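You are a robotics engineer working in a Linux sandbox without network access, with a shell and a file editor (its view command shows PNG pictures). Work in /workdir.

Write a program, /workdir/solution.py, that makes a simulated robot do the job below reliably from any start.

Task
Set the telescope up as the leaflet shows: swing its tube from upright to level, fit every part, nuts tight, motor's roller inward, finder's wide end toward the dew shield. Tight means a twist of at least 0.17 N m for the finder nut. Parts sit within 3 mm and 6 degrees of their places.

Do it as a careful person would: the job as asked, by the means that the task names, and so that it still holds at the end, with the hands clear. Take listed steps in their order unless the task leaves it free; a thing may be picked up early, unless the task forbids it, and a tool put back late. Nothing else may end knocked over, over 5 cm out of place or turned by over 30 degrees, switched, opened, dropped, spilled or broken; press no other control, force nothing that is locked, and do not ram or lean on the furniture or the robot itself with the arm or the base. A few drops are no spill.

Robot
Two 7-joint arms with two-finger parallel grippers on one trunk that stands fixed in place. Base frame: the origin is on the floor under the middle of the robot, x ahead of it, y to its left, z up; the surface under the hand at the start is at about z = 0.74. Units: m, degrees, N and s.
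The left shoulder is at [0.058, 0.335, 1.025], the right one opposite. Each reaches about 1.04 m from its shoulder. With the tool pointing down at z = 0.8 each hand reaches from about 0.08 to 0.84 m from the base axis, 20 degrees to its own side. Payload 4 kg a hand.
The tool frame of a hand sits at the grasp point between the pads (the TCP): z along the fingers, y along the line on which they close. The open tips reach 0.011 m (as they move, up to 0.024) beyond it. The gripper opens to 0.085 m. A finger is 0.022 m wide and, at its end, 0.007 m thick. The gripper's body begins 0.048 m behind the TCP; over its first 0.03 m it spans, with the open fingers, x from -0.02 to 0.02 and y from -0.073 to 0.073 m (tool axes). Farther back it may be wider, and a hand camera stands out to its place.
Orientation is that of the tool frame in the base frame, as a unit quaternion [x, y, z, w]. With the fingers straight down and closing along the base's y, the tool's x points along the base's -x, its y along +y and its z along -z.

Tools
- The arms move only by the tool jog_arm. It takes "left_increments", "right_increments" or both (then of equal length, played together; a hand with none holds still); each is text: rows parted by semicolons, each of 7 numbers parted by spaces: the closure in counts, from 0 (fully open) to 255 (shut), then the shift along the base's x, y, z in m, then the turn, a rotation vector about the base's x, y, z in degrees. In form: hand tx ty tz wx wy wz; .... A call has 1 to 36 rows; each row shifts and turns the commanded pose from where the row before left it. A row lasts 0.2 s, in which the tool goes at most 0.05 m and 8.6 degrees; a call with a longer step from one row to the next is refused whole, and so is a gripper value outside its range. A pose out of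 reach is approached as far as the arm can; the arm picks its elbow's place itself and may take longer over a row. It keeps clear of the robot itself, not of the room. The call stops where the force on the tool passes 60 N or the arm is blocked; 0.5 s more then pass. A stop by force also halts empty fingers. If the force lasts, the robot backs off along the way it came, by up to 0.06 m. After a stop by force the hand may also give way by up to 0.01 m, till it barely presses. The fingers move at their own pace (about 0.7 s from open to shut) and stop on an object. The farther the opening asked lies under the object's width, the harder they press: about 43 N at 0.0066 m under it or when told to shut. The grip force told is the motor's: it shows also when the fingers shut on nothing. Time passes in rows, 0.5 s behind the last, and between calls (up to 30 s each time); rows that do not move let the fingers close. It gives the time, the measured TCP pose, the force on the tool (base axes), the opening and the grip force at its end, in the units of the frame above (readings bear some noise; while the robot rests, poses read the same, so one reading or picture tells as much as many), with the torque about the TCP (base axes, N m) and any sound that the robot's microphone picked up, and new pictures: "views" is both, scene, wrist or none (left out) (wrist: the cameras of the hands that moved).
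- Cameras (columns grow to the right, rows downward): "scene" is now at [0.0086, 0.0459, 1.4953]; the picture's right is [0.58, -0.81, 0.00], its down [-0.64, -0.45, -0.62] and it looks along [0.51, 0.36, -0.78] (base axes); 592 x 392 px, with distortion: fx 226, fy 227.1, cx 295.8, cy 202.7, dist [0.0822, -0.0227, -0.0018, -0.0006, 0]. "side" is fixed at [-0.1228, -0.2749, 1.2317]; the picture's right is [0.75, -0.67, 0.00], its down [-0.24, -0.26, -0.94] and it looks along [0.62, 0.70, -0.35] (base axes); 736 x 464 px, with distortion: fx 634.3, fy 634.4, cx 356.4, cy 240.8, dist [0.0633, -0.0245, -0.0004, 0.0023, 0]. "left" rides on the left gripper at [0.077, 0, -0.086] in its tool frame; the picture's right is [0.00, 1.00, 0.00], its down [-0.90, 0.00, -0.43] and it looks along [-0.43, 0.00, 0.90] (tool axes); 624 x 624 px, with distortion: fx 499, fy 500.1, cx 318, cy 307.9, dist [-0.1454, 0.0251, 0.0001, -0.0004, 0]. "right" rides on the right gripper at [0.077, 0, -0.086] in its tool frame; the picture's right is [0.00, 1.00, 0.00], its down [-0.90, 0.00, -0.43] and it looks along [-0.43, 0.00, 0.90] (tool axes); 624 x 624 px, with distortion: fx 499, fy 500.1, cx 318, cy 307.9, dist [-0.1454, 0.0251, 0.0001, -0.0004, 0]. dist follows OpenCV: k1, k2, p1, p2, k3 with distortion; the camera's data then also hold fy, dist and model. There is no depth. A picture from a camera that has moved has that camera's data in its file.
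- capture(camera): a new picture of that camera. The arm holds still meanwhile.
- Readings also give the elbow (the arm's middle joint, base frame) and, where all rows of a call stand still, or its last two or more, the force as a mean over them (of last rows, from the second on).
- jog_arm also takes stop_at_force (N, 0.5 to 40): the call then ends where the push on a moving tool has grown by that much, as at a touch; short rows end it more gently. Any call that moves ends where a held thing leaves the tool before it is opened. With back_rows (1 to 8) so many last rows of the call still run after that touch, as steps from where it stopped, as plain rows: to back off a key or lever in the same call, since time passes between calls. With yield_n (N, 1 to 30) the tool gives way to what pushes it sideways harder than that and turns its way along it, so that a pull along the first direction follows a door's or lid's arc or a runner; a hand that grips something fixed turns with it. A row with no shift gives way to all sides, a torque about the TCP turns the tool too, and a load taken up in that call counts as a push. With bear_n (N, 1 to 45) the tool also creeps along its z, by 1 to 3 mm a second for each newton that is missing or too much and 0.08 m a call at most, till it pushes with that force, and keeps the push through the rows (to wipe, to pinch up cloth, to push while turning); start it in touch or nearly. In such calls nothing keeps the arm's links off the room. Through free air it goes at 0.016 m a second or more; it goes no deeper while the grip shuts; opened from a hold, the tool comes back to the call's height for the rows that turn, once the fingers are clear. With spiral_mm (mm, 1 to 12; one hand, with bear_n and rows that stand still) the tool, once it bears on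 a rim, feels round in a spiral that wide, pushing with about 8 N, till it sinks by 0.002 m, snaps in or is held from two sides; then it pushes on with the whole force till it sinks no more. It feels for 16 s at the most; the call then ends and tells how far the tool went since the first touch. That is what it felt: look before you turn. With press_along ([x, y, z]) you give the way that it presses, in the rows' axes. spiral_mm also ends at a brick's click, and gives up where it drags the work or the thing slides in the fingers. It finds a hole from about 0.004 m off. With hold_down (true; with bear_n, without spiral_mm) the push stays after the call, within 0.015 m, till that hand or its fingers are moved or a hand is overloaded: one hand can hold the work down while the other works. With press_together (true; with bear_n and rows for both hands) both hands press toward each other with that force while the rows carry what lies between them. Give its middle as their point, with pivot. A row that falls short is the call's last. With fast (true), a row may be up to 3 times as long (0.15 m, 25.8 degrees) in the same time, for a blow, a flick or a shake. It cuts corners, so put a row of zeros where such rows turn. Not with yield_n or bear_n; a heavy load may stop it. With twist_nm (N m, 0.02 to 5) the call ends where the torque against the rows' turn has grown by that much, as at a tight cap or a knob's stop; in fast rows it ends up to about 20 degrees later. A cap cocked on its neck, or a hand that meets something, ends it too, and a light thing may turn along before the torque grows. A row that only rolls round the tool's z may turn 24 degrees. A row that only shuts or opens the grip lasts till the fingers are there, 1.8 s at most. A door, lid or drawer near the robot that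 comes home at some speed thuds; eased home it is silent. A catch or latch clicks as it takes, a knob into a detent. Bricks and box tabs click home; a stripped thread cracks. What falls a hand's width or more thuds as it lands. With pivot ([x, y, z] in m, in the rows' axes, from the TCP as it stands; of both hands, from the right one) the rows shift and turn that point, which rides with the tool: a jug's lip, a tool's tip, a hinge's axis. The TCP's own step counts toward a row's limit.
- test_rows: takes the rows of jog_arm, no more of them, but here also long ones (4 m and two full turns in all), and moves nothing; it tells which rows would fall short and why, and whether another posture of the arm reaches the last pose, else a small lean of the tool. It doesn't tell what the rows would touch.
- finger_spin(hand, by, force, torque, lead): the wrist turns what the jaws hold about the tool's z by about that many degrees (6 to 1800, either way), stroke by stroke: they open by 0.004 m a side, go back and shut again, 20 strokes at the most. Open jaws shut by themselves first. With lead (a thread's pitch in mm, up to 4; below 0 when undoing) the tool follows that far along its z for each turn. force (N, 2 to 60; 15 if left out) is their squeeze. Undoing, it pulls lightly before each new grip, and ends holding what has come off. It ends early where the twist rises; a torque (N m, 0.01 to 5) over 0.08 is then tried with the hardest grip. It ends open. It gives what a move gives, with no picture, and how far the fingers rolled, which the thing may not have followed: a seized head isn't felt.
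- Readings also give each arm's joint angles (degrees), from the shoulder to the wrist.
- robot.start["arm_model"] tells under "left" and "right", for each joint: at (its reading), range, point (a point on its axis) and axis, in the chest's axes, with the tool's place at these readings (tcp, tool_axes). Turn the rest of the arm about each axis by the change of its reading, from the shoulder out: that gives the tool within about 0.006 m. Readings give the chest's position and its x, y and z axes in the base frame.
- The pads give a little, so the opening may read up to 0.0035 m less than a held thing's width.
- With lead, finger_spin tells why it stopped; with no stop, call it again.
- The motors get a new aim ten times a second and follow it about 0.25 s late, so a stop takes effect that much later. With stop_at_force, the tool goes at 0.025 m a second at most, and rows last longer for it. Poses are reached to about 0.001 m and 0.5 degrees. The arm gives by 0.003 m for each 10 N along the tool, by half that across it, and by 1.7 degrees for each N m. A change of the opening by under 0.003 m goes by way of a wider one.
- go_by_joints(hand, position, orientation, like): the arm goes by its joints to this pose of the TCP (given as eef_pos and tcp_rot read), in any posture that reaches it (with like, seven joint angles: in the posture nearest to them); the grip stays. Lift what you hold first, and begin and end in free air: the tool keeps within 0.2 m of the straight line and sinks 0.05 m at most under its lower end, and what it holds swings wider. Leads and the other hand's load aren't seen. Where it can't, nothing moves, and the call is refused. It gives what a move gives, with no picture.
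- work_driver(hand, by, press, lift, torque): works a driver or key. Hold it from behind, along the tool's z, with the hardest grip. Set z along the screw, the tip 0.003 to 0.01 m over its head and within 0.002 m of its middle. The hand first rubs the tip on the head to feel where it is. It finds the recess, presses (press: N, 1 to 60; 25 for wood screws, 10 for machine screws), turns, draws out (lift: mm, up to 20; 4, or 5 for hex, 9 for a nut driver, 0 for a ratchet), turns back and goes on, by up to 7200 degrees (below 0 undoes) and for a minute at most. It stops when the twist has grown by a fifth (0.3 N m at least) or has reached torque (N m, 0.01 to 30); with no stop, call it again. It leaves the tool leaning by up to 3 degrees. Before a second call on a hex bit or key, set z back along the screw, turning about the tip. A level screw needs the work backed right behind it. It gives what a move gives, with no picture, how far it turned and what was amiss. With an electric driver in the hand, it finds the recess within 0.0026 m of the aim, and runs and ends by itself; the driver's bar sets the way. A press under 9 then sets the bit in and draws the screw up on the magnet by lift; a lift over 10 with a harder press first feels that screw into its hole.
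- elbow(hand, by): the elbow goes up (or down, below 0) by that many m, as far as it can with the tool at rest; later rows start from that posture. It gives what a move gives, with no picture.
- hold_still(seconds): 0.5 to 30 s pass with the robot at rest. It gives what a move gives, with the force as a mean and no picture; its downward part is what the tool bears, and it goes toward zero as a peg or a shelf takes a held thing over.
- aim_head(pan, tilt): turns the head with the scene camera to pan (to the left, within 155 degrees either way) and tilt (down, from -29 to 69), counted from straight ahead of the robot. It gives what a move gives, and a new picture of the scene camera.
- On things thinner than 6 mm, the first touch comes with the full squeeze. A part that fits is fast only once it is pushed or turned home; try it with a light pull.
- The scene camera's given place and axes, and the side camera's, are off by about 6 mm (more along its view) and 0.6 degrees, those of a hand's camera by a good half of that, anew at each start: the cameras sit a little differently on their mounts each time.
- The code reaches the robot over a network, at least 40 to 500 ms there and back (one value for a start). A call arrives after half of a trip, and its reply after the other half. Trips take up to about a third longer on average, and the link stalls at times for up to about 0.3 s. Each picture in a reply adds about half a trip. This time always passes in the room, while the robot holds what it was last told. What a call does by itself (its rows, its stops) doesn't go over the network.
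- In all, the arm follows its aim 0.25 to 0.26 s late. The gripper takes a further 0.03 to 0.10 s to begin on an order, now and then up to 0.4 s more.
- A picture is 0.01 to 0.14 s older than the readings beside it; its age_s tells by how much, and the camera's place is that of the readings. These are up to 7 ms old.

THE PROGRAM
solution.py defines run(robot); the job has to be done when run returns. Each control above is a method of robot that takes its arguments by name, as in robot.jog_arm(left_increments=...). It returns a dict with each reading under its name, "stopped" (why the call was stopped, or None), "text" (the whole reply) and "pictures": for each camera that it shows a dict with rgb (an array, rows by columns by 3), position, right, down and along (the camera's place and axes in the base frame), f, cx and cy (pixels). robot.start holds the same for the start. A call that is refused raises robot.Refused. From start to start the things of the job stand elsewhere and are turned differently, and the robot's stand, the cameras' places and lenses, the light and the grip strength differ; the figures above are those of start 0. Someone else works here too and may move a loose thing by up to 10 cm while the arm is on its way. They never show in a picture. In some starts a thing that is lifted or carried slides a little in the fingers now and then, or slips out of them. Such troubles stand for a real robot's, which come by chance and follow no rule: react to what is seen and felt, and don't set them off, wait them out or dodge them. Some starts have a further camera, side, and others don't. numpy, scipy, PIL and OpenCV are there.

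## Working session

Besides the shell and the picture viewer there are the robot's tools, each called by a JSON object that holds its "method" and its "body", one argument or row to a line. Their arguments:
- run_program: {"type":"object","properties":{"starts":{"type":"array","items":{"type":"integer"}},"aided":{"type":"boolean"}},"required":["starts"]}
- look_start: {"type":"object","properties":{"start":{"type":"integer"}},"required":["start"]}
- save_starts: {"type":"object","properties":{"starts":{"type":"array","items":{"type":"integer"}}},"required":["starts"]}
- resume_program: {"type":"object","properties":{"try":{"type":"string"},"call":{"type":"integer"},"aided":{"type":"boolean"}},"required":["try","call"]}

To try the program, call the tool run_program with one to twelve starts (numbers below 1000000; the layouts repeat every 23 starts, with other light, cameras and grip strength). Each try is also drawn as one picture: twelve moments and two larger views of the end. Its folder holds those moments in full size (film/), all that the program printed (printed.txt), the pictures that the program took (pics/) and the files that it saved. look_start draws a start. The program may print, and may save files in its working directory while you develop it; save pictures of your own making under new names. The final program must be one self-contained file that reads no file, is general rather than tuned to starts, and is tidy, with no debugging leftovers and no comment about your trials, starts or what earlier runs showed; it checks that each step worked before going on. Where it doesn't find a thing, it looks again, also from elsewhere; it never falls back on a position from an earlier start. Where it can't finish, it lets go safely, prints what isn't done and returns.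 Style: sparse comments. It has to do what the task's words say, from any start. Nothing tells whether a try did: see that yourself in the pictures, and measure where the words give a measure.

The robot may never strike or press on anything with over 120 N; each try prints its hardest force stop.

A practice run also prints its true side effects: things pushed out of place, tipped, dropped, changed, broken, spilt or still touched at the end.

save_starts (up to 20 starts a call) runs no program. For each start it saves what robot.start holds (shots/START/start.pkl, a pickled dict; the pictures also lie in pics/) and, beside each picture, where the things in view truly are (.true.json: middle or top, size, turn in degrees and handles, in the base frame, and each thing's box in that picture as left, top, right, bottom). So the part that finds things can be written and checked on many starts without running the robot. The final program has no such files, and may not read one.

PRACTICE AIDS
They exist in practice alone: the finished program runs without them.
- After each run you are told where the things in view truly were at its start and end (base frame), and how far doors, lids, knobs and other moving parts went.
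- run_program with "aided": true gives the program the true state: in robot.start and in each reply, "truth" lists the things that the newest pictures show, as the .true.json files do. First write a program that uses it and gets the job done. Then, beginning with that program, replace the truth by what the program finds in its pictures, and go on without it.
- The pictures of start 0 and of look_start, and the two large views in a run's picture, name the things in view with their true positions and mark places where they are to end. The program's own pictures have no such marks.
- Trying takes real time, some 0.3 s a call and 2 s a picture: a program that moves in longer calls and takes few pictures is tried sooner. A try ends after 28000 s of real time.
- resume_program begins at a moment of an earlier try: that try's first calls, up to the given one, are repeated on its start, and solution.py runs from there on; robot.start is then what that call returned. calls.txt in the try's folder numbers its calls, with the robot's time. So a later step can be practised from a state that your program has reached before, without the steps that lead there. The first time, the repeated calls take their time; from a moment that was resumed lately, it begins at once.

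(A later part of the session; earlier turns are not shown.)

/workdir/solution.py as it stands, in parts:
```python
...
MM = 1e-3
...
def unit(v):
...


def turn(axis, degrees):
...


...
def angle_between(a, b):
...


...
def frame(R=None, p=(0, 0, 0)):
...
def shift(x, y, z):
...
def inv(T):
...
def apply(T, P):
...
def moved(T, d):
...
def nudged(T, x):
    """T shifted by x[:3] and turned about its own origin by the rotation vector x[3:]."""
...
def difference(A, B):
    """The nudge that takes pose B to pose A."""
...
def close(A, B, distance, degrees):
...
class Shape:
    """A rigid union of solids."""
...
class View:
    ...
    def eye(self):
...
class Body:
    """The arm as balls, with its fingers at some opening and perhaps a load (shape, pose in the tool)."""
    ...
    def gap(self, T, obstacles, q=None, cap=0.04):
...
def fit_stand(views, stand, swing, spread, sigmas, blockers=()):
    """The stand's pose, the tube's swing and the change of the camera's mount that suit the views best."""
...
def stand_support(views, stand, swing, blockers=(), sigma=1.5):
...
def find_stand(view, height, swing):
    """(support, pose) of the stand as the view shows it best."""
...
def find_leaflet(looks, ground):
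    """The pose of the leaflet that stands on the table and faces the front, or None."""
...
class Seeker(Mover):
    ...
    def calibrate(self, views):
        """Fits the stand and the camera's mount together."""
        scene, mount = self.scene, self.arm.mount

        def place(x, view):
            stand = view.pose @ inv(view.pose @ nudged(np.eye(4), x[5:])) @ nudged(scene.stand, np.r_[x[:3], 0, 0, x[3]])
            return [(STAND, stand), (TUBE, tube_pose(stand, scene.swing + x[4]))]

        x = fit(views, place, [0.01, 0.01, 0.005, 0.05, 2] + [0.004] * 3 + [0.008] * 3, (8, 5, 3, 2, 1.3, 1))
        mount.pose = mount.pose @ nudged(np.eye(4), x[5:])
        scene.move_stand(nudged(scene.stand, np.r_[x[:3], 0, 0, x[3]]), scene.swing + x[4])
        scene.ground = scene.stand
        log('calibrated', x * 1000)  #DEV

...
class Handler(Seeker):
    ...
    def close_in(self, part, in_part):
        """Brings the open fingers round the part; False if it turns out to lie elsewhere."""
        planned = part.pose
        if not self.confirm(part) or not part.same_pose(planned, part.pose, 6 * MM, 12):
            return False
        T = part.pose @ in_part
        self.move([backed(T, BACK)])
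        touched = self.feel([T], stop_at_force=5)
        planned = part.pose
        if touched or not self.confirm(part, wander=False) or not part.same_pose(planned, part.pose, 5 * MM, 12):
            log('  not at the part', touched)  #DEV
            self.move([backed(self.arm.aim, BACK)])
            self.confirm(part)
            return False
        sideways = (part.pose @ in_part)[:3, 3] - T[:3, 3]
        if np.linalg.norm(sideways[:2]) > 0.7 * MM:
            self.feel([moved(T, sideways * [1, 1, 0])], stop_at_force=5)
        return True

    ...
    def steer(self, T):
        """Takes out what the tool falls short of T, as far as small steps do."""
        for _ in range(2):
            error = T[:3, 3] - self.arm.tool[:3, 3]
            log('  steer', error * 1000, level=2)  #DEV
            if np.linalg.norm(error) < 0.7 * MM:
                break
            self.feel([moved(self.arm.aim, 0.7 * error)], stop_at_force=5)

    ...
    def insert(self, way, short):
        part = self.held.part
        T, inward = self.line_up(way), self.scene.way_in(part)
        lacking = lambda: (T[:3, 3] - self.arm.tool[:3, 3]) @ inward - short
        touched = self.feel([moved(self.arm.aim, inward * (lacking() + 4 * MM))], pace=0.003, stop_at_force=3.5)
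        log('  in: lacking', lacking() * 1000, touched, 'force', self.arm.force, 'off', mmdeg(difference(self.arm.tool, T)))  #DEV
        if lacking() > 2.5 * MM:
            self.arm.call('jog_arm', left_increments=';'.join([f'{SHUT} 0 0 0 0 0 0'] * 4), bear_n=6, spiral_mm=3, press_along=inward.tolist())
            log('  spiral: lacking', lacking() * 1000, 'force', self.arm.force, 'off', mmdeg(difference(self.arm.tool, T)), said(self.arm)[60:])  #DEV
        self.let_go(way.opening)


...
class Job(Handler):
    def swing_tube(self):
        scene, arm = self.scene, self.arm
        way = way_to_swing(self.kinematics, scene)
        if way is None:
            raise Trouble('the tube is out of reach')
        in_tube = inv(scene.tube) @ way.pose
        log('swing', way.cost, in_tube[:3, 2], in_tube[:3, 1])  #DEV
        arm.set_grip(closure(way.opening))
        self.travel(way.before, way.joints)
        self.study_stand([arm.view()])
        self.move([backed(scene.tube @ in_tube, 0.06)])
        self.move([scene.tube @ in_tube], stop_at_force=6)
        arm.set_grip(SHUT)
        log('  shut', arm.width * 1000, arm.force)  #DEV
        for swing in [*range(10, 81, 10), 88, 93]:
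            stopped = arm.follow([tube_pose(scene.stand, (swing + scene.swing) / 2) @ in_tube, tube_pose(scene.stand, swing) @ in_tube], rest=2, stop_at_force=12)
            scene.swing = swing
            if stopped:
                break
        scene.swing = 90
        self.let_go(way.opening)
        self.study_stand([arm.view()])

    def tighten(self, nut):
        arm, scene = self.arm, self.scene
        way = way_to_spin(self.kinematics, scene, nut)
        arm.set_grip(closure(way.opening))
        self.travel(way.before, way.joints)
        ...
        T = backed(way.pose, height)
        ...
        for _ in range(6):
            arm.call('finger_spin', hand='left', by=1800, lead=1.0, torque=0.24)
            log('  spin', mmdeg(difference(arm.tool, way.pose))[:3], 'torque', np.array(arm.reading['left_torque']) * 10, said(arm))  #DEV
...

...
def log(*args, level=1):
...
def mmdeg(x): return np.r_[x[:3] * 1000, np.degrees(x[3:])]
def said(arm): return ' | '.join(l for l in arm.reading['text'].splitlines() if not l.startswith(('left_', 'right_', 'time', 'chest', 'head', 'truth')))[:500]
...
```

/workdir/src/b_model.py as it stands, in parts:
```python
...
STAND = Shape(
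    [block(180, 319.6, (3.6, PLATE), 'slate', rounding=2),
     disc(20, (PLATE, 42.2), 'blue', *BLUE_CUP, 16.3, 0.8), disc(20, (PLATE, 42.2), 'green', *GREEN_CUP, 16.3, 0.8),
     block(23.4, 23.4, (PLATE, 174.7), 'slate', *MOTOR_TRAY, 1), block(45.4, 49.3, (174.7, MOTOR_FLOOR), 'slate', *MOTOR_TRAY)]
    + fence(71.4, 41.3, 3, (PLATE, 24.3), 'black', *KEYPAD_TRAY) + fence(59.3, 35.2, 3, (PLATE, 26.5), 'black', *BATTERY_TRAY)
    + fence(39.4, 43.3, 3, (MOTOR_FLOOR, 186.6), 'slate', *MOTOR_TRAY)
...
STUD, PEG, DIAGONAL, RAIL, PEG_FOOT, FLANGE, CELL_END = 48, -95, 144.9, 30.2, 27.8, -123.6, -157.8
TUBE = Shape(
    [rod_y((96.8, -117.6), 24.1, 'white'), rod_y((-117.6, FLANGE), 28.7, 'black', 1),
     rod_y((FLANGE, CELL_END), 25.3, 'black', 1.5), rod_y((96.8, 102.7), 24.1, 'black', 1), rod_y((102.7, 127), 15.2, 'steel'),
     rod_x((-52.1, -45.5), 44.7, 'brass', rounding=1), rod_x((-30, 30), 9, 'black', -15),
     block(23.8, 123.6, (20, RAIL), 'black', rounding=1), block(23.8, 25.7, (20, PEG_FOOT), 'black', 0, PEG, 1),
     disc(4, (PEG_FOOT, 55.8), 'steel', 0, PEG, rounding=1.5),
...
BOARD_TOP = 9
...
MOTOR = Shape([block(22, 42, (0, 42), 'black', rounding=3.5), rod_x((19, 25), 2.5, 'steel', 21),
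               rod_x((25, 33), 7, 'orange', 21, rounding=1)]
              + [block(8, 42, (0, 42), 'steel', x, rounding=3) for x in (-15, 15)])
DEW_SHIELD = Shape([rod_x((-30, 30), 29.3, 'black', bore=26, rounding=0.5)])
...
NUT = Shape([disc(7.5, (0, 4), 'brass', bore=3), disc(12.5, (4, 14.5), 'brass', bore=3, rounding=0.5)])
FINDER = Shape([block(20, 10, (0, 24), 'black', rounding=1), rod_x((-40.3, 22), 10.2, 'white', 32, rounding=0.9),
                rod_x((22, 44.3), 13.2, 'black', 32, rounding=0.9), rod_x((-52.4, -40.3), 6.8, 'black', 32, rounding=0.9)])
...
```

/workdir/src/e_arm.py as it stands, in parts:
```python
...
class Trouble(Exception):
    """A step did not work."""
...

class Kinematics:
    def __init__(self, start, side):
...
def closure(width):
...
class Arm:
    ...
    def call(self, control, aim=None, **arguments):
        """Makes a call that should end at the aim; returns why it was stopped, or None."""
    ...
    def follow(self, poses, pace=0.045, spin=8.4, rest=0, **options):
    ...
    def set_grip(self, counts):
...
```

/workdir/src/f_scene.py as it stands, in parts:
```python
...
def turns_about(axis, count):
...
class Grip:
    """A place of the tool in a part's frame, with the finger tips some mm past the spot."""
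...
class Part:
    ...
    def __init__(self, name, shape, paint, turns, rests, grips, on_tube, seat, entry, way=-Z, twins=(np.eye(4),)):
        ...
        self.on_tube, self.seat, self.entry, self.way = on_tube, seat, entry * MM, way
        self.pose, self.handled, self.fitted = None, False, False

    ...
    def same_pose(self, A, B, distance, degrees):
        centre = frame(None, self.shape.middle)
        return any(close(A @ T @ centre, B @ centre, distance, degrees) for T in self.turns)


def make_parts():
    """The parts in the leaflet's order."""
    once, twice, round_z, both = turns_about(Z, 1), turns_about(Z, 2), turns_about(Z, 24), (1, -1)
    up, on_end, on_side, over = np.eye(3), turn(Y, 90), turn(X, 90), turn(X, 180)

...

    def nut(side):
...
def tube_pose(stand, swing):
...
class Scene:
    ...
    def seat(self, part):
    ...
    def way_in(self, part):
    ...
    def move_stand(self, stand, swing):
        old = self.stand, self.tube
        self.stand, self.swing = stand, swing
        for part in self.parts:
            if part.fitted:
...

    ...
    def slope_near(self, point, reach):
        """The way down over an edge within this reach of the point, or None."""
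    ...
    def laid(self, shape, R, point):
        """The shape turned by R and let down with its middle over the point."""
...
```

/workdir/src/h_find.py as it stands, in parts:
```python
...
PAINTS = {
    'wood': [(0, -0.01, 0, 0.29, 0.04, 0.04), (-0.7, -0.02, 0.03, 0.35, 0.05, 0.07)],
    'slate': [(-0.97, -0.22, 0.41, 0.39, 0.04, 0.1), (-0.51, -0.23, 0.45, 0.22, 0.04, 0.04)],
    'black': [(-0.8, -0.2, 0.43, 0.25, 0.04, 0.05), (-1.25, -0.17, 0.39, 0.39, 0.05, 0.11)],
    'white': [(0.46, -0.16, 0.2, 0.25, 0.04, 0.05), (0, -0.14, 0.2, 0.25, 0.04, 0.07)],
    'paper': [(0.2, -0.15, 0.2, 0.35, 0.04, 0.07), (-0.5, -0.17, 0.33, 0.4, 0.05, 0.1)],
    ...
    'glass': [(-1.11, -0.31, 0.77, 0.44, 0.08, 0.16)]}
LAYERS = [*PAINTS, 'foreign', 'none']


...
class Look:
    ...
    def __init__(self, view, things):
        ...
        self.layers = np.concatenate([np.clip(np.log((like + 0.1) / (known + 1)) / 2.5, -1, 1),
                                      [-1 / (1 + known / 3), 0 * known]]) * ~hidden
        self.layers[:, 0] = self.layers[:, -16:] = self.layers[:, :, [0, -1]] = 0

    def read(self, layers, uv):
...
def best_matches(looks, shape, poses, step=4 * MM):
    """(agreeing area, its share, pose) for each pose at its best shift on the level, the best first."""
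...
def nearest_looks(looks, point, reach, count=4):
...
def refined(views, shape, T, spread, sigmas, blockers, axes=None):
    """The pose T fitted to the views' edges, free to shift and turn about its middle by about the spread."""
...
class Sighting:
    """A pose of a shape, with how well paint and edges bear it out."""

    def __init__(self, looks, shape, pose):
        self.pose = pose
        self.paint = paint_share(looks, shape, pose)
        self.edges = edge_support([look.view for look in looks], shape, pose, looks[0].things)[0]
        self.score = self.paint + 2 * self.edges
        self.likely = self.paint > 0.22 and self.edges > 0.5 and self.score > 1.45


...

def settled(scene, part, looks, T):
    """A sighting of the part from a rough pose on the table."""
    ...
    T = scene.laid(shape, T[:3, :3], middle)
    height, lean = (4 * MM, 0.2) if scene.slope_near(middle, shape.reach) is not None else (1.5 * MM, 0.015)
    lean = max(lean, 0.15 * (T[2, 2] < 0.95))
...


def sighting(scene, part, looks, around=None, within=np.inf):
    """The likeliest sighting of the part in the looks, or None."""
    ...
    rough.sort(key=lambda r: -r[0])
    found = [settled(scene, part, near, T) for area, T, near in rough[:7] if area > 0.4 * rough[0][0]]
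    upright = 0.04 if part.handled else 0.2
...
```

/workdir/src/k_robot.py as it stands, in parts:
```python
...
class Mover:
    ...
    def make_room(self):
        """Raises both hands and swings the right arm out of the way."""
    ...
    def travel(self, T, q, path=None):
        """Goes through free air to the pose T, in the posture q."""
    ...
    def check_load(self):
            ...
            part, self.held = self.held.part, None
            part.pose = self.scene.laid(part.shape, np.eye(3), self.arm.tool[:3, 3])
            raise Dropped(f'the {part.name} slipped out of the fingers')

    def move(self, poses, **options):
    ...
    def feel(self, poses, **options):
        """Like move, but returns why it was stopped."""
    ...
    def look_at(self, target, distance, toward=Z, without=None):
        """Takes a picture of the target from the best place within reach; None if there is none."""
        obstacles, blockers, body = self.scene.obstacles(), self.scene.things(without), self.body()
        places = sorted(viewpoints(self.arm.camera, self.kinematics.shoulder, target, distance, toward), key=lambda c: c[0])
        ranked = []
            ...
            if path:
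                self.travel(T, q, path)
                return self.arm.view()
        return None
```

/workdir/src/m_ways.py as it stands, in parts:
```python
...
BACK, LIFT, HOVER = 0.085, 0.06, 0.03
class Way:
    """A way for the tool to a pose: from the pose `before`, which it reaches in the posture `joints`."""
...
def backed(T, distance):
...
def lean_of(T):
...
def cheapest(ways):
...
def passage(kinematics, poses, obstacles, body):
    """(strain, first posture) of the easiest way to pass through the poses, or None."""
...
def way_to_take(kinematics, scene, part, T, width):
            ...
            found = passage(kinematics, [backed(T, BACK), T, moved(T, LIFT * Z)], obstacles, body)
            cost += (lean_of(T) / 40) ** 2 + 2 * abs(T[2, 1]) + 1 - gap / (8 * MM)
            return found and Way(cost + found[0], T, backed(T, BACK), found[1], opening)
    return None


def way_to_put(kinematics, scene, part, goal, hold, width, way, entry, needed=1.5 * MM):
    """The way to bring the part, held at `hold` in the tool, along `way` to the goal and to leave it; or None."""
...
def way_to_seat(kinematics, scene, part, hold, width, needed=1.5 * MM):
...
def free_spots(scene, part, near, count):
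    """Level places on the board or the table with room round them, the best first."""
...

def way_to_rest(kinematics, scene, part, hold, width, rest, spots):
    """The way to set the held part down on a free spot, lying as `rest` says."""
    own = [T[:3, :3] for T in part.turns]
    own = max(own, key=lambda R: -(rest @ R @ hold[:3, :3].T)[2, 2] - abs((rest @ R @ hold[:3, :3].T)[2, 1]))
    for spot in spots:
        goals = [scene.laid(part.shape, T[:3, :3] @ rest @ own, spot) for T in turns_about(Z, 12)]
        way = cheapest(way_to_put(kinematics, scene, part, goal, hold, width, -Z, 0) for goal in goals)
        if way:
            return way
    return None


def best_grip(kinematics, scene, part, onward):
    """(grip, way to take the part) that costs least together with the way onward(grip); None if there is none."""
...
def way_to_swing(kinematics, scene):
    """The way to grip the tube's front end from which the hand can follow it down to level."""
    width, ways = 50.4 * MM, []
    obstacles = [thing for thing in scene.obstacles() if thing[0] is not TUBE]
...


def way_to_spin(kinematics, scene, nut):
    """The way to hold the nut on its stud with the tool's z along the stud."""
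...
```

```bash
cd /workdir
cat > src/n_seek.py <<'E'


# ---------------------------------------------------------------- keeping track of things

TABLE = 0.74
OVERVIEWS = ((0.52, 0.48), (0.52, 0.22), (0.5, 0.74), (0.5, -0.02))
# What to look at: a point in the stand's frame in mm, the distance, and the direction to the camera.
TILES = [((x, y, 0), 0.45, Z) for x, y in ((-110, -340), (130, -330), (130, -100), (130, 100), (130, 360), (-110, 330),
                                           (-110, 110), (-110, -110))]
SIDES = [((-30, -50, 50), 0.33, (-0.4, -0.6, 1)), ((-20, 50, 90), 0.33, (-0.45, 0.7, 1))]
CLOSE_UPS = [((-48, 110, 20), 0.22, (-0.6, 0.7, 1)), ((-48, -90, 30), 0.22, (-0.2, -0.7, 1))]
NOOKS = [((40, -110, 20), 0.3, (0, -0.9, 1)), ((40, 110, 20), 0.3, (0, 0.9, 1)), ((-30, 0, 20), 0.3, (-0.8, 0, 1)),
         ((130, 30, 0), 0.35, (0.3, -0.6, 1)), ((300, -100, 0), 0.45, Z), ((280, -400, 0), 0.45, Z), ((0, -520, 0), 0.45, Z),
         ((0, 480, 0), 0.45, Z)]


class Seeker(Mover):
    def blockers(self):
        """What may hide the stand."""
        part = self.held and self.held.part
        things = [thing for thing in self.scene.things(part) if thing[0] not in (STAND, TUBE)]
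        return things + [(part.shape, self.arm.tool @ self.held.pose)] if part else things

    def look_round(self, places):
        stand = self.scene.stand
        views = [self.look_at(apply(stand, np.array(point) * MM), distance, stand[:3, :3] @ unit(toward))
                 for point, distance, toward in places]
        return [view for view in views if view]

    def locate_stand(self):
        """Looks over the table until the stand shows; returns the pictures of it."""
        scene = self.scene
        for spot in OVERVIEWS:
            view = self.look_at(np.array([*spot, TABLE]), 0.6, unit([-0.35, -0.05, 1]))
            support, stand = find_stand(view, TABLE + BOARD_TOP * MM, scene.swing) if view else (0, None)
            log('stand found', support, stand)  #DEV
            if support > 0.5:
                scene.move_stand(stand, scene.swing)
                return [view] + self.look_round(SIDES)
        raise Trouble('the stand was not found')

    def calibrate(self, views):
        """Fits the stand and the camera's mount together."""
        scene, spread = self.scene, [0.01, 0.01, 0.005, 0.05, 2] + [0.004] * 3 + [0.008] * 3
        stand, swing, mount = fit_stand(views, scene.stand, scene.swing, spread, (8, 5, 3, 2, 1.3, 1), self.blockers())
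        self.arm.mount.pose = self.arm.mount.pose @ mount
        scene.move_stand(stand, swing)
        scene.ground = stand
        log('calibrated', stand[:3, 3] * 1000, swing, mmdeg(difference(self.arm.mount.pose, np.eye(4))))  #DEV

    def survey(self):
        """Finds the stand, the leaflet and the parts."""
        scene = self.scene
        views = self.locate_stand() + self.look_round(TILES)
        self.calibrate(views)
        scene.leaflet = find_leaflet(scene.looks(views), scene.ground)
        unsure = []
        for part in sorted(scene.parts, key=lambda part: PLAINNESS.index(part.paint) - part.shape.reach * (part.shape is not FINDER)):
            found = sighting(scene, part, scene.looks(views))
            part.pose = found and found.pose
            log('found', part.name, *((part.middle * 1000, angle_between(part.pose[:3, 2], Z), found.paint, found.edges) if found else ()))  #DEV
            if not found or found.score < 1.75 or part.pose[2, 2] < 0.997 or part.shape is MOTOR:
                unsure.append(part)
        self.calibrate(views + self.look_round(CLOSE_UPS))
        for part in unsure:
            if part.pose is None or not self.examine(part, []):
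                self.seek(part)

    def study_stand(self, views, swing_spread=1):
        """Takes in small moves of the stand and the tube; False if the pictures do not show them there."""
        scene, blockers = self.scene, self.blockers()
        sigmas = (14, 9, 6, 4, 3, 2, 1.5) if swing_spread > 1 else (4, 3, 2, 1.5)
        stand, swing, _ = fit_stand(views, scene.stand, scene.swing, [2 * MM, 2 * MM, 1e-6, 0.005, swing_spread] + [1e-6] * 6,
                                    sigmas, blockers)
        log('  stand', mmdeg(difference(stand, scene.stand))[[0, 1, 5]], 'swing', swing, 'support', stand_support(views, stand, swing, blockers, 2))  #DEV
        if stand_support(views, stand, swing, blockers, 2) < 0.48:
            return False
        change = difference(stand, scene.stand)
        size = np.linalg.norm(change[:3]) + 0.1 * abs(change[5])
        if abs(swing - scene.swing) < 1 or swing > 89:
            swing = 90 if swing > 89 else scene.swing
        scene.move_stand(nudged(scene.stand, change * size ** 2 / (size ** 2 + (0.7 * MM) ** 2)), swing)
        return True

    def check_stand(self):
        """Looks at the stand afresh, and for it if it is gone."""
        views = self.look_round(SIDES)
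        if not self.study_stand(views, 5) and not self.study_stand(self.locate_stand(), 5):
            raise Trouble('the stand does not look as it should')
        self.study_stand(views)

    def close_ups(self, part, distance=0.25):
        middle = part.middle
        side = unit(np.cross(middle - self.kinematics.shoulder, Z))
        views = [self.look_at(middle, distance, unit(Z + 0.55 * s * side), part) for s in (1, -1)]
        return [view for view in views if view]

    def examine(self, part, views):
        """Looks at the part from near by, adding to the views; False if it is not there after all."""
        near = self.close_ups(part)
        views += near
        found = sighting(self.scene, part, self.scene.looks(near or views, part), part.middle, 0.06, True)
        log('examine', part.name, len(near), *((mmdeg(difference(found.pose, part.pose)), angle_between(found.pose[:3, 2], Z), found.paint, found.edges) if found else ()))  #DEV
        if found:
            part.pose = found.pose
        return bool(found)

    def seek(self, part):
        """Looks for the part, first round where it was last and then all over the table."""
        scene, places, views = self.scene, TILES + NOOKS, []
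        if part.pose is not None:
            last = apply(inv(scene.stand), part.middle) / MM * [1, 1, 0]
            places = [(last, 0.4, Z)] + sorted(places, key=lambda place: np.linalg.norm(place[0] - last))
        for place in places + SIDES:
            part.pose = None
            views += self.look_round([place])
            found = sighting(scene, part, scene.looks(views))
            log('seek', part.name, np.array(place[0]), *((apply(found.pose, part.shape.middle) * 1000, found.paint, found.edges) if found else ()))  #DEV
            if found:
                part.pose = found.pose
                if self.examine(part, views):
                    part.lost = False
                    return
        part.pose = None
        raise Lost(f'the {part.name} was not found')

    def confirm(self, part):
        """Corrects the part's pose by a new picture; False if that does not show it there."""
        looks = self.scene.looks([self.arm.view()], part)
        starts = part.pose, best_matches(looks, part.shape, [part.pose], 3 * MM)[0][2]
        spread, sigmas = [4 * MM, 4 * MM, 0.5 * MM, 0.02, 0.02, 0.12], (12, 8, 5, 3, 2, 1.5)
        found = [Sighting(looks, part.shape, refined([looks[0].view], part.shape, T, spread, sigmas, looks[0].things), 2)
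                 for T in starts]
        found = found[int(found[1].score > found[0].score + 0.1)]
        log('  confirm', mmdeg(difference(found.pose, part.pose)), found.paint, found.edges)  #DEV
        if found.likely:
            part.pose = found.pose
        return found.likely

    def is_seated(self, part, rise=0.0, tolerance=2.8 * MM):
        """Whether pictures show the part this far short of its seat; if not, it is noted where it is, or as lost."""
        scene, views = self.scene, [self.arm.view()]
        inward, goal = scene.way_in(part), moved(scene.seat(part), -rise * scene.way_in(part))
        for shorts in ((0,), (0, 5 * MM, 11 * MM, 20 * MM)):
            looks = scene.looks(views, part)
            starts = [moved(goal, -short * inward) for short in shorts] + [part.pose] * (len(shorts) > 1)
            spread = [3 * MM] * 3 + [0.1 if len(shorts) > 1 else 0.04] * 3
            found = max((Sighting(looks, part.shape, refined(views, part.shape, T, spread, (8, 5, 3, 2, 1.5), looks[0].things), 2)
                         for T in starts), key=lambda s: s.score)
            log('  seated?', part.name, (apply(found.pose, part.shape.middle) - apply(goal, part.shape.middle)) * 1000, angle_between(found.pose[:3, 2], goal[:3, 2]), found.paint, found.edges)  #DEV
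            if found.likely and part.sits_at(found.pose, goal, tolerance):
                part.pose = goal
                return True
            if len(shorts) == 1:
                views += self.close_ups(part)
                self.study_stand(views)
        part.pose, part.lost = (found.pose, False) if found.likely else (part.pose, True)
        return False
E
cat > src/p_hands.py <<'E'


# ---------------------------------------------------------------- taking and putting

SHUT = 255


class Held:
    def __init__(self, part, pose, width):
        self.part, self.pose, self.width = part, pose, width


class Handler(Seeker):
    def go_before(self, way):
        """Goes with empty fingers to where the way begins."""
        if way.opening < self.arm.width:
            self.arm.set_grip(closure(way.opening))
        self.travel(way.before, way.joints)
        if self.arm.grip != closure(way.opening):
            self.arm.set_grip(closure(way.opening))

    def fetch(self, part):
        """Picks the part up with a grip that can seat it, or else with one that can lay it down handier."""
        kinematics, scene = self.kinematics, self.scene
        onwards = [lambda grip: way_to_seat(kinematics, scene, part, inv(grip.pose), grip.width),
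                   lambda grip: way_to_rest(kinematics, scene, part, inv(grip.pose), grip.width, part.rests[:1]),
                   lambda grip: way_to_rest(kinematics, scene, part, inv(grip.pose), grip.width, part.rests[1:])]
        best = next(filter(None, (best_grip(kinematics, scene, part, onward) for onward in onwards)), None)
        if best is None:
            part.lost = True
            raise Trouble(f'there is no way to grip the {part.name}')
        grip, way = best
        log('take', part.name, 'grip', grip.cost, 'way', way.cost, 'lean', lean_of(way.pose), 'q', np.degrees(way.joints))  #DEV
        in_part = inv(part.pose) @ way.pose
        self.go_before(way)
        self.close_in(part, in_part)
        self.grasp(part, grip.width)

    def close_in(self, part, in_part):
        """Brings the open fingers round the part."""
        planned = part.pose
        part.lost = not self.confirm(part)
        if part.lost or not part.same_pose(planned, part.pose, 6 * MM, 12):
            raise Trouble(f'the {part.name} lies elsewhere now')
        planned, T = part.pose, part.pose @ in_part
        self.move([backed(T, BACK)])
        touched = self.feel([T], stop_at_force=5)
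        if touched and np.linalg.norm(self.arm.tool[:3, 3] - T[:3, 3]) < 2.5 * MM:
            touched, T = None, self.arm.tool
        if touched or not self.confirm(part) or not part.same_pose(planned, part.pose, 5 * MM, 12):
            log('  not at the part', touched)  #DEV
            part.failed.append(T)
            part.lost = True
            self.move([backed(self.arm.aim, BACK)], pace=0.02)
            raise Trouble(f'the fingers did not get round the {part.name}')
        sideways = ((part.pose @ in_part)[:3, 3] - T[:3, 3]) * [1, 1, 0]
        if np.linalg.norm(sideways) > 0.7 * MM:
            self.feel([moved(T, sideways)], stop_at_force=5)

    def grasp(self, part, width):
        arm, scene = self.arm, self.scene
        T, part.handled = arm.aim, True
        arm.set_grip(SHUT)
        log('  shut', arm.width * 1000, 'of', width * 1000, 'force', arm.force)  #DEV
        if -5 * MM < arm.width - width < 3 * MM:
            self.held = Held(part, inv(T) @ part.pose, arm.width)
            in_seat = part.same_pose(part.pose, scene.seat(part), part.entry + 8 * MM, 20)
            away = -scene.way_in(part) if in_seat else Z
            if not self.feel([moved(arm.aim, (0.012 + in_seat * part.entry) * away)], stop_at_force=12):
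                self.move([moved(arm.aim, (LIFT - 0.012) * Z)], pace=0.02)
                return self.study_hold(arm.view())
        part.failed.append(T)
        part.lost = True
        self.let_go(width + 0.016)
        raise Trouble(f'the {part.name} could not be lifted')

    def let_go(self, opening):
        if self.held:
            self.held.part.pose, self.held = self.arm.tool @ self.held.pose, None
        self.arm.set_grip(closure(opening))
        T = backed(self.arm.aim, BACK)
        self.move([backed(self.arm.aim, 0.03)], stop_at_force=8)
        self.move([T], pace=0.03)

    def study_hold(self, view):
        """Finds from the picture how the part sits in the fingers, where it may have slid."""
        held, tool = self.held, view.tool
        shape, looks = held.part.shape, self.scene.looks([view], held.part)

        def seen(dx, dz, pitch, play):
            T = tool @ shift(dx, 0, dz) @ frame(turn(Y, pitch)) @ held.pose
            spread = [play * MM, 0.6 * MM, play * MM, 0.02, 0.04 * play, 0.02]
            return Sighting(looks, shape, refined([view], shape, T, spread, (12, 8, 5, 3, 2, 1.5), looks[0].things, tool[:3, :3]), 2)

        still = seen(0, 0, 0, 0.7)
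        slid = max((seen(*start, 4) for start in ((0, 0, 0), (0, 7, 0), (0, -7, 0), (7, 0, 0), (-7, 0, 0), (0, 4, 16), (0, 4, -16))),
                   key=lambda s: s.score)
        found = slid if slid.score > still.score + 0.1 else still
        log('  hold', mmdeg(difference(inv(tool) @ found.pose, held.pose)), 'still', still.paint, still.edges, 'slid', slid.paint, slid.edges, 'SLID' * (found is slid))  #DEV
        held.pose = inv(tool) @ found.pose

    def bring(self, way):
        """Carries the held part to where the way begins and looks at it; False if it has slid too far for this way."""
        planned = self.held.pose
        self.travel(way.before, way.joints)
        view = self.arm.view()
        self.study_hold(view)
        return close(planned, self.held.pose, 3 * MM, 4) and view

    def set_down(self):
        """Lays the held part on a free spot, upright if the grip allows."""
        part = self.held.part
        for _ in range(4):
            way = way_to_rest(self.kinematics, self.scene, part, self.held.pose, self.held.width + MM, part.rests, -MM)
            if way is None:
                break
            goal = way.pose @ self.held.pose
            log('set down', part.name, goal[:3, 3] * 1000, angle_between(goal[:3, 2], Z), 'lean', lean_of(way.pose))  #DEV
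            if self.bring(way):
                T = goal @ inv(self.held.pose)
                self.move([moved(T, 0.015 * Z)], pace=0.02)
                self.feel([moved(T, -6 * MM * Z)], pace=0.003, stop_at_force=3.5)
                self.let_go(way.opening)
                part.lost = not self.confirm(part)
                return
        raise Trouble(f'there is no place to set the {part.name} down')

    def steer(self, T):
        """Takes out what the tool falls short of T, as far as small steps do."""
        for _ in range(2):
            error = T[:3, 3] - self.arm.tool[:3, 3]
            log('  steer', error * 1000, level=2)  #DEV
            if np.linalg.norm(error) < 0.7 * MM:
                break
            self.feel([moved(self.arm.aim, 0.7 * error)], stop_at_force=5)

    def put_in(self):
        """Seats the held part and lets go of it; False if that does not work with this grip."""
        part, scene, stand_checked, pushes = self.held.part, self.scene, False, 0
        for _ in range(7):
            way = way_to_seat(self.kinematics, scene, part, self.held.pose, self.held.width + MM, -MM)
            if way is None or pushes == 3:
                break
            own = inv(scene.seat(part)) @ way.pose @ self.held.pose
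            before = lambda gap: moved(scene.seat(part) @ own @ inv(self.held.pose), -scene.way_in(part) * gap)
            view = self.bring(way)
            if not view:
                continue
            if not self.study_stand([view]) and not stand_checked:
                self.check_stand()
                stand_checked = True
                continue
            self.move([before(part.entry + 0.012)], pace=0.02)
            views = [view, self.arm.view()]
            self.study_hold(views[1])
            self.study_stand(views)
            self.feel([before(part.entry + 0.003)], stop_at_force=5)
            self.steer(before(part.entry + 0.003))
            pushes += 1
            if self.push_in(lambda: before(part.rise), pushes):
                self.let_go(way.opening)
                return True
            self.feel([moved(self.arm.aim, -scene.way_in(part) * (part.entry + 0.02))], stop_at_force=12)
        return False

    def push_in(self, goal, round_number):
        """Pushes the held part home, feeling round for the opening where it catches; whether it got there."""
        arm, part = self.arm, self.held.part
        inward, start = self.scene.way_in(part), arm.aim
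        lacking = lambda: (goal()[:3, 3] - arm.tool[:3, 3]) @ inward

        def push(force):
            self.feel([moved(arm.aim, inward * (lacking() + 6 * MM))], pace=0.003, stop_at_force=force)
            log('  push', force, 'lacking', lacking() * 1000, 'force', arm.force, 'off', mmdeg(difference(arm.tool, goal())))  #DEV
            return lacking() < 2.3 * MM

        # More than about 5 N on its rear end swings the tube back.
        gentle = part.on_tube and part.seat[1, 3] > 0.1
        if push(3.5) or push(4.5 if gentle else 7):
            return True
        self.study_hold(arm.view())
        if lacking() < 2.3 * MM:
            return True
        if not gentle:
            arm.call('jog_arm', left_increments=';'.join([f'{SHUT} 0 0 0 0 0 0'] * 4), bear_n=6, spiral_mm=1.5 + 1.5 * round_number,
                     press_along=inward.tolist())
            log('  spiral: lacking', lacking() * 1000, 'force', arm.force, said(arm)[60:])  #DEV
            self.check_load()
            return push(4.5)
        for T in turns_about(inward, 3 + 3 * round_number):
            self.feel([moved(arm.aim, -inward * (part.entry + 3 * MM - lacking())), moved(start, T[:3, :3] @ X * 1.3 * MM * round_number)],
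                      stop_at_force=8)
            if push(4.5):
                return True
        return False
E
cat > src/r_job.py <<'E'


# ---------------------------------------------------------------- the job

INSPECTION = [((20, -70, 150), 0.33, (-0.7, -0.5, 1)), ((20, 70, 150), 0.33, (-0.7, 0.5, 1))]


class Job(Handler):
    def swing_tube(self):
        """Swings the tube to level and sees that it is."""
        scene = self.scene
        for _ in range(5):
            try:
                self.turn_tube() if scene.swing < 75 else self.press_tube()
            except Trouble as trouble:
                log('TROUBLE', trouble, level=0)  #DEV
                print(f'Trying again: {trouble}.')
            self.check_stand()
            if scene.swing > 88.5:
                return
        raise Trouble('the tube is not level')

    def turn_tube(self):
        scene, arm = self.scene, self.arm
        way = way_to_swing(self.kinematics, scene)
        if way is None:
            raise Trouble('the tube is out of reach')
        in_tube = inv(scene.tube) @ way.pose
        log('swing', way.cost, in_tube[:3, 2], in_tube[:3, 1])  #DEV
        self.go_before(way)
        if not self.study_stand([arm.view()]):
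            self.check_stand()
            self.go_before(way_to_swing(self.kinematics, scene) or way)
        self.move([backed(scene.tube @ in_tube, 0.06)])
        self.move([scene.tube @ in_tube], stop_at_force=6)
        arm.set_grip(SHUT)
        log('  shut', arm.width * 1000, arm.force)  #DEV
        for swing in [*np.arange(scene.swing + 10, 84, 10), 88, 93] if abs(arm.width - CELL_WIDTH) < 5 * MM else ():
            stopped = arm.follow([tube_pose(scene.stand, (swing + scene.swing) / 2) @ in_tube, tube_pose(scene.stand, swing) @ in_tube],
                                 rest=2, stop_at_force=12)
            turned = (inv(scene.stand) @ arm.tool @ inv(in_tube))[:3, 1]
            scene.move_stand(scene.stand, min(90, 90 + np.degrees(np.arctan2(turned[2], turned[1]))))
            if stopped:
                break
        self.let_go(way.opening)

    def press_tube(self):
        """Presses the tube's front end down to its stop."""
        way = way_to_press(self.kinematics, self.scene)
        if way is None:
            raise Trouble('the tube is out of reach')
        log('press', self.scene.swing)  #DEV
        self.go_before(way)
        self.feel([way.pose], pace=0.004, stop_at_force=10)
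        self.scene.move_stand(self.scene.stand, 90)
        self.move([way.before], pace=0.02)

    def fit_part(self, part):
        """Gets the part into its seat, from wherever it is or comes to lie."""
        for _ in range(16):
            try:
                if not self.held:
                    if part.lost or part.pose is None:
                        self.seek(part)
                        if part.same_pose(part.pose, self.scene.seat(part), 5 * MM, 12) and self.is_seated(part, part.rise):
                            return
                    self.fetch(part)
                if not self.put_in():
                    self.set_down()
                elif self.is_seated(part, part.rise):
                    return
            except Lost:
                raise
            except Trouble as trouble:
                log('TROUBLE', trouble, level=0)  #DEV
                print(f'Trying again: {trouble}.')
                if isinstance(trouble, Dropped) and self.is_near_seat(part) and self.is_seated(part, part.rise):
                    return
        raise Trouble(f'the {part.name} would not go into its place')

    def is_near_seat(self, part):
        return np.linalg.norm(self.arm.tool[:3, 3] - self.scene.seat(part)[:3, 3]) < 0.13

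    def tighten(self, nut):
        arm, scene = self.arm, self.scene
        for attempt in range(3):
            way = way_to_spin(self.kinematics, scene, nut)
            if way is None:
                break
            self.go_before(way)
            T = backed(way.pose, (scene.seat(nut)[:3, 3] - nut.pose[:3, 3]) @ scene.way_in(nut))
            self.feel([T], stop_at_force=5)
            self.steer(T)
            if attempt:
                arm.call('finger_spin', hand='left', by=-400, lead=-PITCH, force=40)
            rolled, tight = 0, None
            while not tight and rolled < 3600:
                tight = arm.call('finger_spin', hand='left', by=1800, lead=PITCH, force=25, torque=TWIST)
                rolled += max(100, float(arm.reading.get('fingers rolled', 0)))
                log('  spin', mmdeg(difference(arm.tool, way.pose))[:3], said(arm))  #DEV
            arm.call('finger_spin', hand='left', by=150, lead=PITCH, force=60, torque=TWIST)
            log('  last spin', mmdeg(difference(arm.tool, way.pose))[:3], said(arm))  #DEV
            self.let_go(way.opening)
            if self.is_seated(nut, 0, 1.6 * MM):
                return
        raise Trouble('a finder nut is not tight')

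    def inspect(self):
        """Looks the telescope over; parts that are found elsewhere are no longer taken as fitted."""
        scene, views = self.scene, self.look_round(INSPECTION + CLOSE_UPS)
        if not self.study_stand(views, 5):
            self.check_stand()
        for part in scene.parts:
            looks = nearest_looks(scene.looks(views, part), apply(part.pose, part.shape.points).max(0) * Z + part.middle * [1, 1, 0], 0.004)
            found = looks and Sighting(looks, part.shape, part.pose, 3)
            log('inspect', part.name, len(looks), *((found.paint, found.edges) if found else ()))  #DEV
            if not (found and found.likely) and not self.is_seated(part):
                part.fitted, part.lost = False, True

    def assemble(self):
        scene = self.scene
        for _ in range(3):
            for part in scene.parts:
                if part.shape is MOTOR and scene.swing < 88.5:
                    self.swing_tube()
                if not part.fitted:
                    self.fit_part(part)
                    part.fitted = True
                    if part.shape is NUT:
                        part.fitted = False
                        self.tighten(part)
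                        part.fitted = True
                    log(part.name, 'fitted', level=1)  #DEV
            self.inspect()
            if not self.undone():
                return

    def undone(self):
        return ['tube to level'] * (self.scene.swing < 88.5) + [part.name for part in self.scene.parts if not part.fitted]

    def stand_clear(self):
        """Empties the hand and takes it away from the telescope."""
        try:
            if self.held:
                self.set_down()
        except Trouble as trouble:
            print(f'Could not set it down: {trouble}.')
        try:
            if self.scene.stand is not None:
                self.look_round([((-120, 0, 0), 0.58, (-0.3, 0, 1))])
        except Trouble as trouble:
            print(f'Could not move clear: {trouble}.')


def run(robot):
    job = Job(robot)
    CLOCK[0] = job.arm  #DEV
    try:
        job.make_room()
        job.survey()
        job.assemble()
    except Trouble as trouble:
        print(f'Stopped: {trouble}.')
    job.stand_clear()
    print('Not done: ' + ', '.join(job.undone()) + '.' if job.undone() else 'The telescope is set up.')
E
python3 - <<'E'
def sub(f,*pairs):
    s=open(f).read()
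    for a,b in pairs:
        assert a in s,(f,a)
        s=s.replace(a,b)
    open(f,'w').write(s)
sub('src/e_arm.py',('''class Kinematics:''','''class Lost(Trouble):
    """A part is nowhere to be seen."""


class Kinematics:'''))
sub('src/b_model.py',("TUBE = Shape(\n","CELL_WIDTH, PITCH, TWIST = 50.4 * MM, 1.0, 0.24\nTUBE = Shape(\n"))
sub('src/f_scene.py',
("self.pose, self.handled, self.fitted = None, False, False","self.rise = 7 * MM * (shape is NUT)\n        self.pose, self.failed = None, []\n        self.lost = self.handled = self.fitted = False"),
('''def make_parts():''','''def make_parts():'''),
('''        return any(close(A @ T @ centre, B @ centre, distance, degrees) for T in self.turns)
''','''        return any(close(A @ T @ centre, B @ centre, distance, degrees) for T in self.turns)

    def sits_at(self, T, goal, distance):
        axis = X if self.shape is DEW_SHIELD else Z
        return (angle_between(T[:3, :3] @ axis, goal[:3, :3] @ axis) < 5
                and self.same_pose(T, goal, distance, 10 if len(self.turns) > 2 else 5))
'''),
('''        old = self.stand, self.tube
        self.stand, self.swing = stand, swing
''','''        old = (self.stand, self.tube) if self.stand is not None else None
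        self.stand, self.swing = stand, swing
        if self.ground is None:
            self.ground = stand
'''))
sub('src/h_find.py',
("""    def __init__(self, looks, shape, pose):
        self.pose = pose""","""    def __init__(self, looks, shape, pose, sigma=1.2):
        self.pose = pose"""),
("shape, pose, looks[0].things)[0]\n","shape, pose, looks[0].things, sigma)[0]\n"),
("def settled(scene, part, looks, T):","def settled(scene, part, looks, T, free):"),
("(4 * MM, 0.2) if scene.slope_near(middle, shape.reach) is not None else","(4 * MM, 0.2) if free or scene.slope_near(middle, shape.reach) is not None else"),
("def sighting(scene, part, looks, around=None, within=np.inf):","def sighting(scene, part, looks, around=None, within=np.inf, free=False):"),
("settled(scene, part, near, T) for","settled(scene, part, near, T, free) for"),
("(-1.25, -0.17, 0.39, 0.39, 0.05, 0.11)],","(-1.25, -0.17, 0.39, 0.39, 0.05, 0.11), (-2, -0.14, 0.45, 0.35, 0.05, 0.1)],"),
("LAYERS = [*PAINTS, 'foreign', 'none']\n","LAYERS = [*PAINTS, 'foreign']\nPLAINNESS = ['yellow', 'orange', 'red', 'green', 'blue', 'brass', 'white', 'black', 'steel']\n"),
("[-1 / (1 + known / 3), 0 * known]])","[-1 / (1 + known / 3)]])"),
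)
sub('src/k_robot.py',
("""            part.pose = self.scene.laid(part.shape, np.eye(3), self.arm.tool[:3, 3])
""","""            part.pose, part.lost = self.scene.laid(part.shape, np.eye(3), self.arm.tool[:3, 3]), True
"""),
("self.scene.things(without), self.body()\n","self.scene.things(without), self.body(None if self.held else 0.085)\n"),
("obstacles, blockers, body = self.scene.obstacles(),","obstacles, blockers, body = self.scene.obstacles(self.held and self.held.part),"),
("""                self.travel(T, q, path)
                return""","""                self.travel(T, q, path)
                if not self.held and self.arm.grip:
                    self.arm.set_grip(0)
                return"""))
sub('src/m_ways.py',
("""            cost += (lean_of(T) / 40) ** 2 + 2 * abs(T[2, 1]) + 1 - gap / (8 * MM)
""","""            cost += (lean_of(T) / 40) ** 2 + 2 * abs(T[2, 1]) + 1 - gap / (8 * MM)
            cost += 1.5 * sum(close(T, failed, 0.02, 25) for failed in part.failed)
"""),
('''def way_to_rest(kinematics, scene, part, hold, width, rest, spots):
    """The way to set the held part down on a free spot, lying as `rest` says."""
    own = [T[:3, :3] for T in part.turns]
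    own = max(own, key=lambda R: -(rest @ R @ hold[:3, :3].T)[2, 2] - abs((rest @ R @ hold[:3, :3].T)[2, 1]))
    for spot in spots:
        goals = [scene.laid(part.shape, T[:3, :3] @ rest @ own, spot) for T in turns_about(Z, 12)]
        way = cheapest(way_to_put(kinematics, scene, part, goal, hold, width, -Z, 0) for goal in goals)
        if way:
            return way
    return None
''','''def way_to_rest(kinematics, scene, part, hold, width, rests, needed=1.5 * MM):
    """The way to set the held part down on a free spot, in the first of the rests that the hold allows."""
    for rest in rests:
        tool = lambda R: rest @ R @ hold[:3, :3].T
        own = max((T[:3, :3] for T in part.turns), key=lambda R: -tool(R)[2, 2] - abs(tool(R)[2, 1]))
        for spot in free_spots(scene, part, part.middle, 4) if lean_of(tool(own)) < 64 else ():
            goals = [scene.laid(part.shape, T[:3, :3] @ rest @ own, spot) for T in turns_about(Z, 12)]
            way = cheapest(way_to_put(kinematics, scene, part, goal, hold, width, -Z, 0, needed) for goal in goals)
            if way:
                return way
    return None
'''),
("width, ways = 50.4 * MM, []","width, ways = CELL_WIDTH, []"),
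('''def way_to_spin(''','''def way_to_press(kinematics, scene):
    """The way for the shut fingers down through the top of the tube's front end to where it is when level."""
    body, obstacles, ways = Body(kinematics, 0), scene.obstacles(), []
    for T in turns_about(Z, 8):
        tips = T @ Grip((0, 0, 0), Y, -Z, 0, past=0).pose
        before, pose = scene.tube @ shift(0, -145, 50) @ tips, tube_pose(scene.stand, 90) @ shift(0, -145, 17) @ tips
        found = body.gap(before, obstacles) > 0.01 and passage(kinematics, [before, pose], obstacles, body)
        ways.append(found and Way(found[0], pose, before, found[1], 0))
    return cheapest(ways)


def way_to_spin('''))
E
python3 dev/build.py; python3 -c "import ast;ast.parse(open('solution.py').read())"; python3 -m pyflakes solution.py 2>/dev/null | head
```

```text
(no output)
```

{"method": "run_program", "body": {
  "starts": [16,2]
}}

```text
start 16: the program crashed; ended at 474 s after 212 calls; force stops 0; side effects: none; picture: runs/018_start16/film.png
truly, at the start (base frame, m): roller motor middle [0.385, 0.919, 0.761], turned -27.0 degrees; battery pack middle [0.409, 0.765, 0.766], turned -85.0 degrees; keypad middle [0.303, 0.63, 0.76], turned -81.0 degrees; blue eyepiece middle [0.302, 0.326, 0.778], turned -21.0 degrees; green eyepiece middle [0.34, 0.51, 0.775], turned -65.0 degrees; red eyepiece middle [0.473, 0.269, 0.782], turned 168.0 degrees; barlow lens middle [0.682, 0.267, 0.77], turned -86.0 degrees; counterweight middle [0.318, 0.423, 0.76], turned -25.0 degrees; dew shield middle [0.57, 0.775, 0.781], turned -1.0 degrees; finder bracket middle [0.387, 0.718, 0.764], turned -1.0 degrees; finder scope middle [0.656, 0.504, 0.763], turned -81.0 degrees; finder nut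 middle [0.406, 0.315, 0.756], turned -22.0 degrees; finder nut middle [0.697, 0.154, 0.747], turned -164.0 degrees; telescope tube middle [0.537, 0.512, 0.956], turned to -0.0 degrees (shut 0.0, open 90.0); yellow lead middle [0.613, 0.052, 0.743]; telescope stand middle [0.5, 0.51, 0.857], turned -90.0 degrees
truly, at the end (base frame, m): roller motor middle [0.385, 0.919, 0.761], turned -27.0 degrees; battery pack middle [0.452, 0.638, 0.784], turned -90.0 degrees; keypad middle [0.452, 0.505, 0.778], turned -90.0 degrees; blue eyepiece middle [0.452, 0.44, 0.798], turned 144.0 degrees; green eyepiece middle [0.34, 0.51, 0.775], turned -65.0 degrees; red eyepiece middle [0.473, 0.269, 0.782], turned 168.0 degrees; barlow lens middle [0.682, 0.267, 0.77], turned -86.0 degrees; counterweight middle [0.318, 0.423, 0.76], turned -25.0 degrees; dew shield middle [0.57, 0.775, 0.781], turned 0.0 degrees; finder bracket middle [0.387, 0.718, 0.764], turned -1.0 degrees; finder scope middle [0.656, 0.504, 0.763], turned -81.0 degrees; finder nut middle [0.406, 0.315, 0.756], turned -22.0 degrees; finder nut middle [0.697, 0.154, 0.747], turned -164.0 degrees; telescope tube middle [0.537, 0.512, 0.956], turned to -0.0 degrees (shut 0.0, open 90.0)
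truly, parts that move: telescope tube turns from 0 (shut) to 90 (open) degrees: -0 at the start, -0 to -0 on the way, -0 at the end
  138 TROUBLE the fingers did not get round the keypad
Trying again: the fingers did not get round the keypad.
  175 TROUBLE the keypad slipped out of the fingers
Trying again: the keypad slipped out of the fingers.
Stopped: the blue eyepiece was not found.
Traceback (most recent call last):
  File "solution.py", line 1966, in run
    print('Not done: ' + ', '.join(job.undone()) + '.' if job.undone() else 'The telescope is set up.')
                                                          ~~~~~~~~~~^^
  File "solution.py", line 1940, in undone
    return ['tube to level'] * (self.scene.swing < 88.5) + [part.name for part in self.scene.parts if not part.fitted]
           ~~~~~~~~~~~~~~~~~~^~~~~~~~~~~~~~~~~~~~~~~~~~~
TypeError: can't multiply sequence by non-int of type 'numpy.bool'

start 2: the program crashed; ended at 200 s after 68 calls; force stops 0; side effects: none; picture: runs/018_start2/film.png
truly, at the start (base frame, m): roller motor middle [0.437, 0.765, 0.77], turned -88.0 degrees; battery pack middle [0.402, 0.691, 0.766], turned 80.0 degrees; keypad middle [0.286, 0.601, 0.76], turned 153.0 degrees; blue eyepiece middle [0.338, 0.067, 0.778], turned 179.0 degrees; green eyepiece middle [0.643, 0.297, 0.766], turned 12.0 degrees; red eyepiece middle [0.25, 0.094, 0.782], turned 136.0 degrees; barlow lens middle [0.471, 0.192, 0.779], turned -172.0 degrees; counterweight middle [0.456, 0.073, 0.76], turned -54.0 degrees; dew shield middle [0.52, 0.675, 0.781], turned -6.0 degrees; finder bracket middle [0.279, 0.413, 0.764], turned 109.0 degrees; finder scope middle [0.262, 0.732, 0.772], turned -50.0 degrees; finder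 nut middle [0.272, 0.513, 0.756], turned 35.0 degrees; finder nut middle [0.327, 0.004, 0.747], turned -101.0 degrees; telescope tube middle [0.488, 0.412, 0.956], turned to -0.0 degrees (shut 0.0, open 90.0); telescope stand middle [0.45, 0.41, 0.857], turned -90.0 degrees; telescope board middle [0.405, 0.41, 0.75], turned -90.0 degrees
truly, at the end (base frame, m): roller motor middle [0.437, 0.765, 0.77], turned -87.0 degrees; battery pack middle [0.402, 0.691, 0.766], turned 80.0 degrees; keypad middle [0.32, 0.631, 0.76], turned 120.0 degrees; blue eyepiece middle [0.338, 0.067, 0.778], turned 179.0 degrees; green eyepiece middle [0.643, 0.297, 0.766], turned 12.0 degrees; red eyepiece middle [0.25, 0.094, 0.782], turned 136.0 degrees; barlow lens middle [0.471, 0.192, 0.779], turned -172.0 degrees; counterweight middle [0.456, 0.073, 0.76], turned -54.0 degrees; dew shield middle [0.52, 0.675, 0.781], turned -6.0 degrees; finder bracket middle [0.279, 0.413, 0.764], turned 109.0 degrees; finder scope middle [0.262, 0.732, 0.772], turned -50.0 degrees; finder nut middle [0.272, 0.513, 0.756], turned 35.0 degrees; finder nut middle [0.327, 0.004, 0.747], turned -101.0 degrees; telescope tube middle [0.488, 0.412, 0.956], turned to -0.0 degrees (shut 0.0, open 90.0)
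truly, parts that move: telescope tube turns from 0 (shut) to 90 (open) degrees: -0 at the start, -0 to -0 on the way, -0 at the end
  152 TROUBLE there is no free way
Trying again: there is no free way.
  152 TROUBLE there is no free way
Trying again: there is no free way.
  152 TROUBLE there is no free way
Trying again: there is no free way.
  152 TROUBLE there is no free way
Trying again: there is no free way.
  152 TROUBLE there is no free way
Trying again: there is no free way.
  152 TROUBLE there is no free way
Trying again: there is no free way.
  152 TROUBLE there is no free way
Trying again: there is no free way.
  152 TROUBLE there is no free way
Trying again: there is no free way.
  152 TROUBLE there is no free way
Trying again: there is no free way.
  152 TROUBLE there is no free way
Trying again: there is no free way.
  152 TROUBLE there is no free way
Trying again: there is no free way.
  152 TROUBLE there is no free way
Trying again: there is no free way.
  152 TROUBLE there is no free way
Trying again: there is no free way.
  152 TROUBLE there is no free way
Trying again: there is no free way.
  152 TROUBLE there is no free way
Trying again: there is no free way.
  152 TROUBLE there is no free way
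Trying again: there is no free way.
Stopped: the keypad would not go into its place.
Traceback (most recent call last):
  File "solution.py", line 1966, in run
    print('Not done: ' + ', '.join(job.undone()) + '.' if job.undone() else 'The telescope is set up.')
                                                          ~~~~~~~~~~^^
  File "solution.py", line 1940, in undone
    return ['tube to level'] * (self.scene.swing < 88.5) + [part.name for part in self.scene.parts if not part.fitted]
           ~~~~~~~~~~~~~~~~~~^~~~~~~~~~~~~~~~~~~~~~~~~~~
TypeError: can't multiply sequence by non-int of type 'numpy.bool'
```

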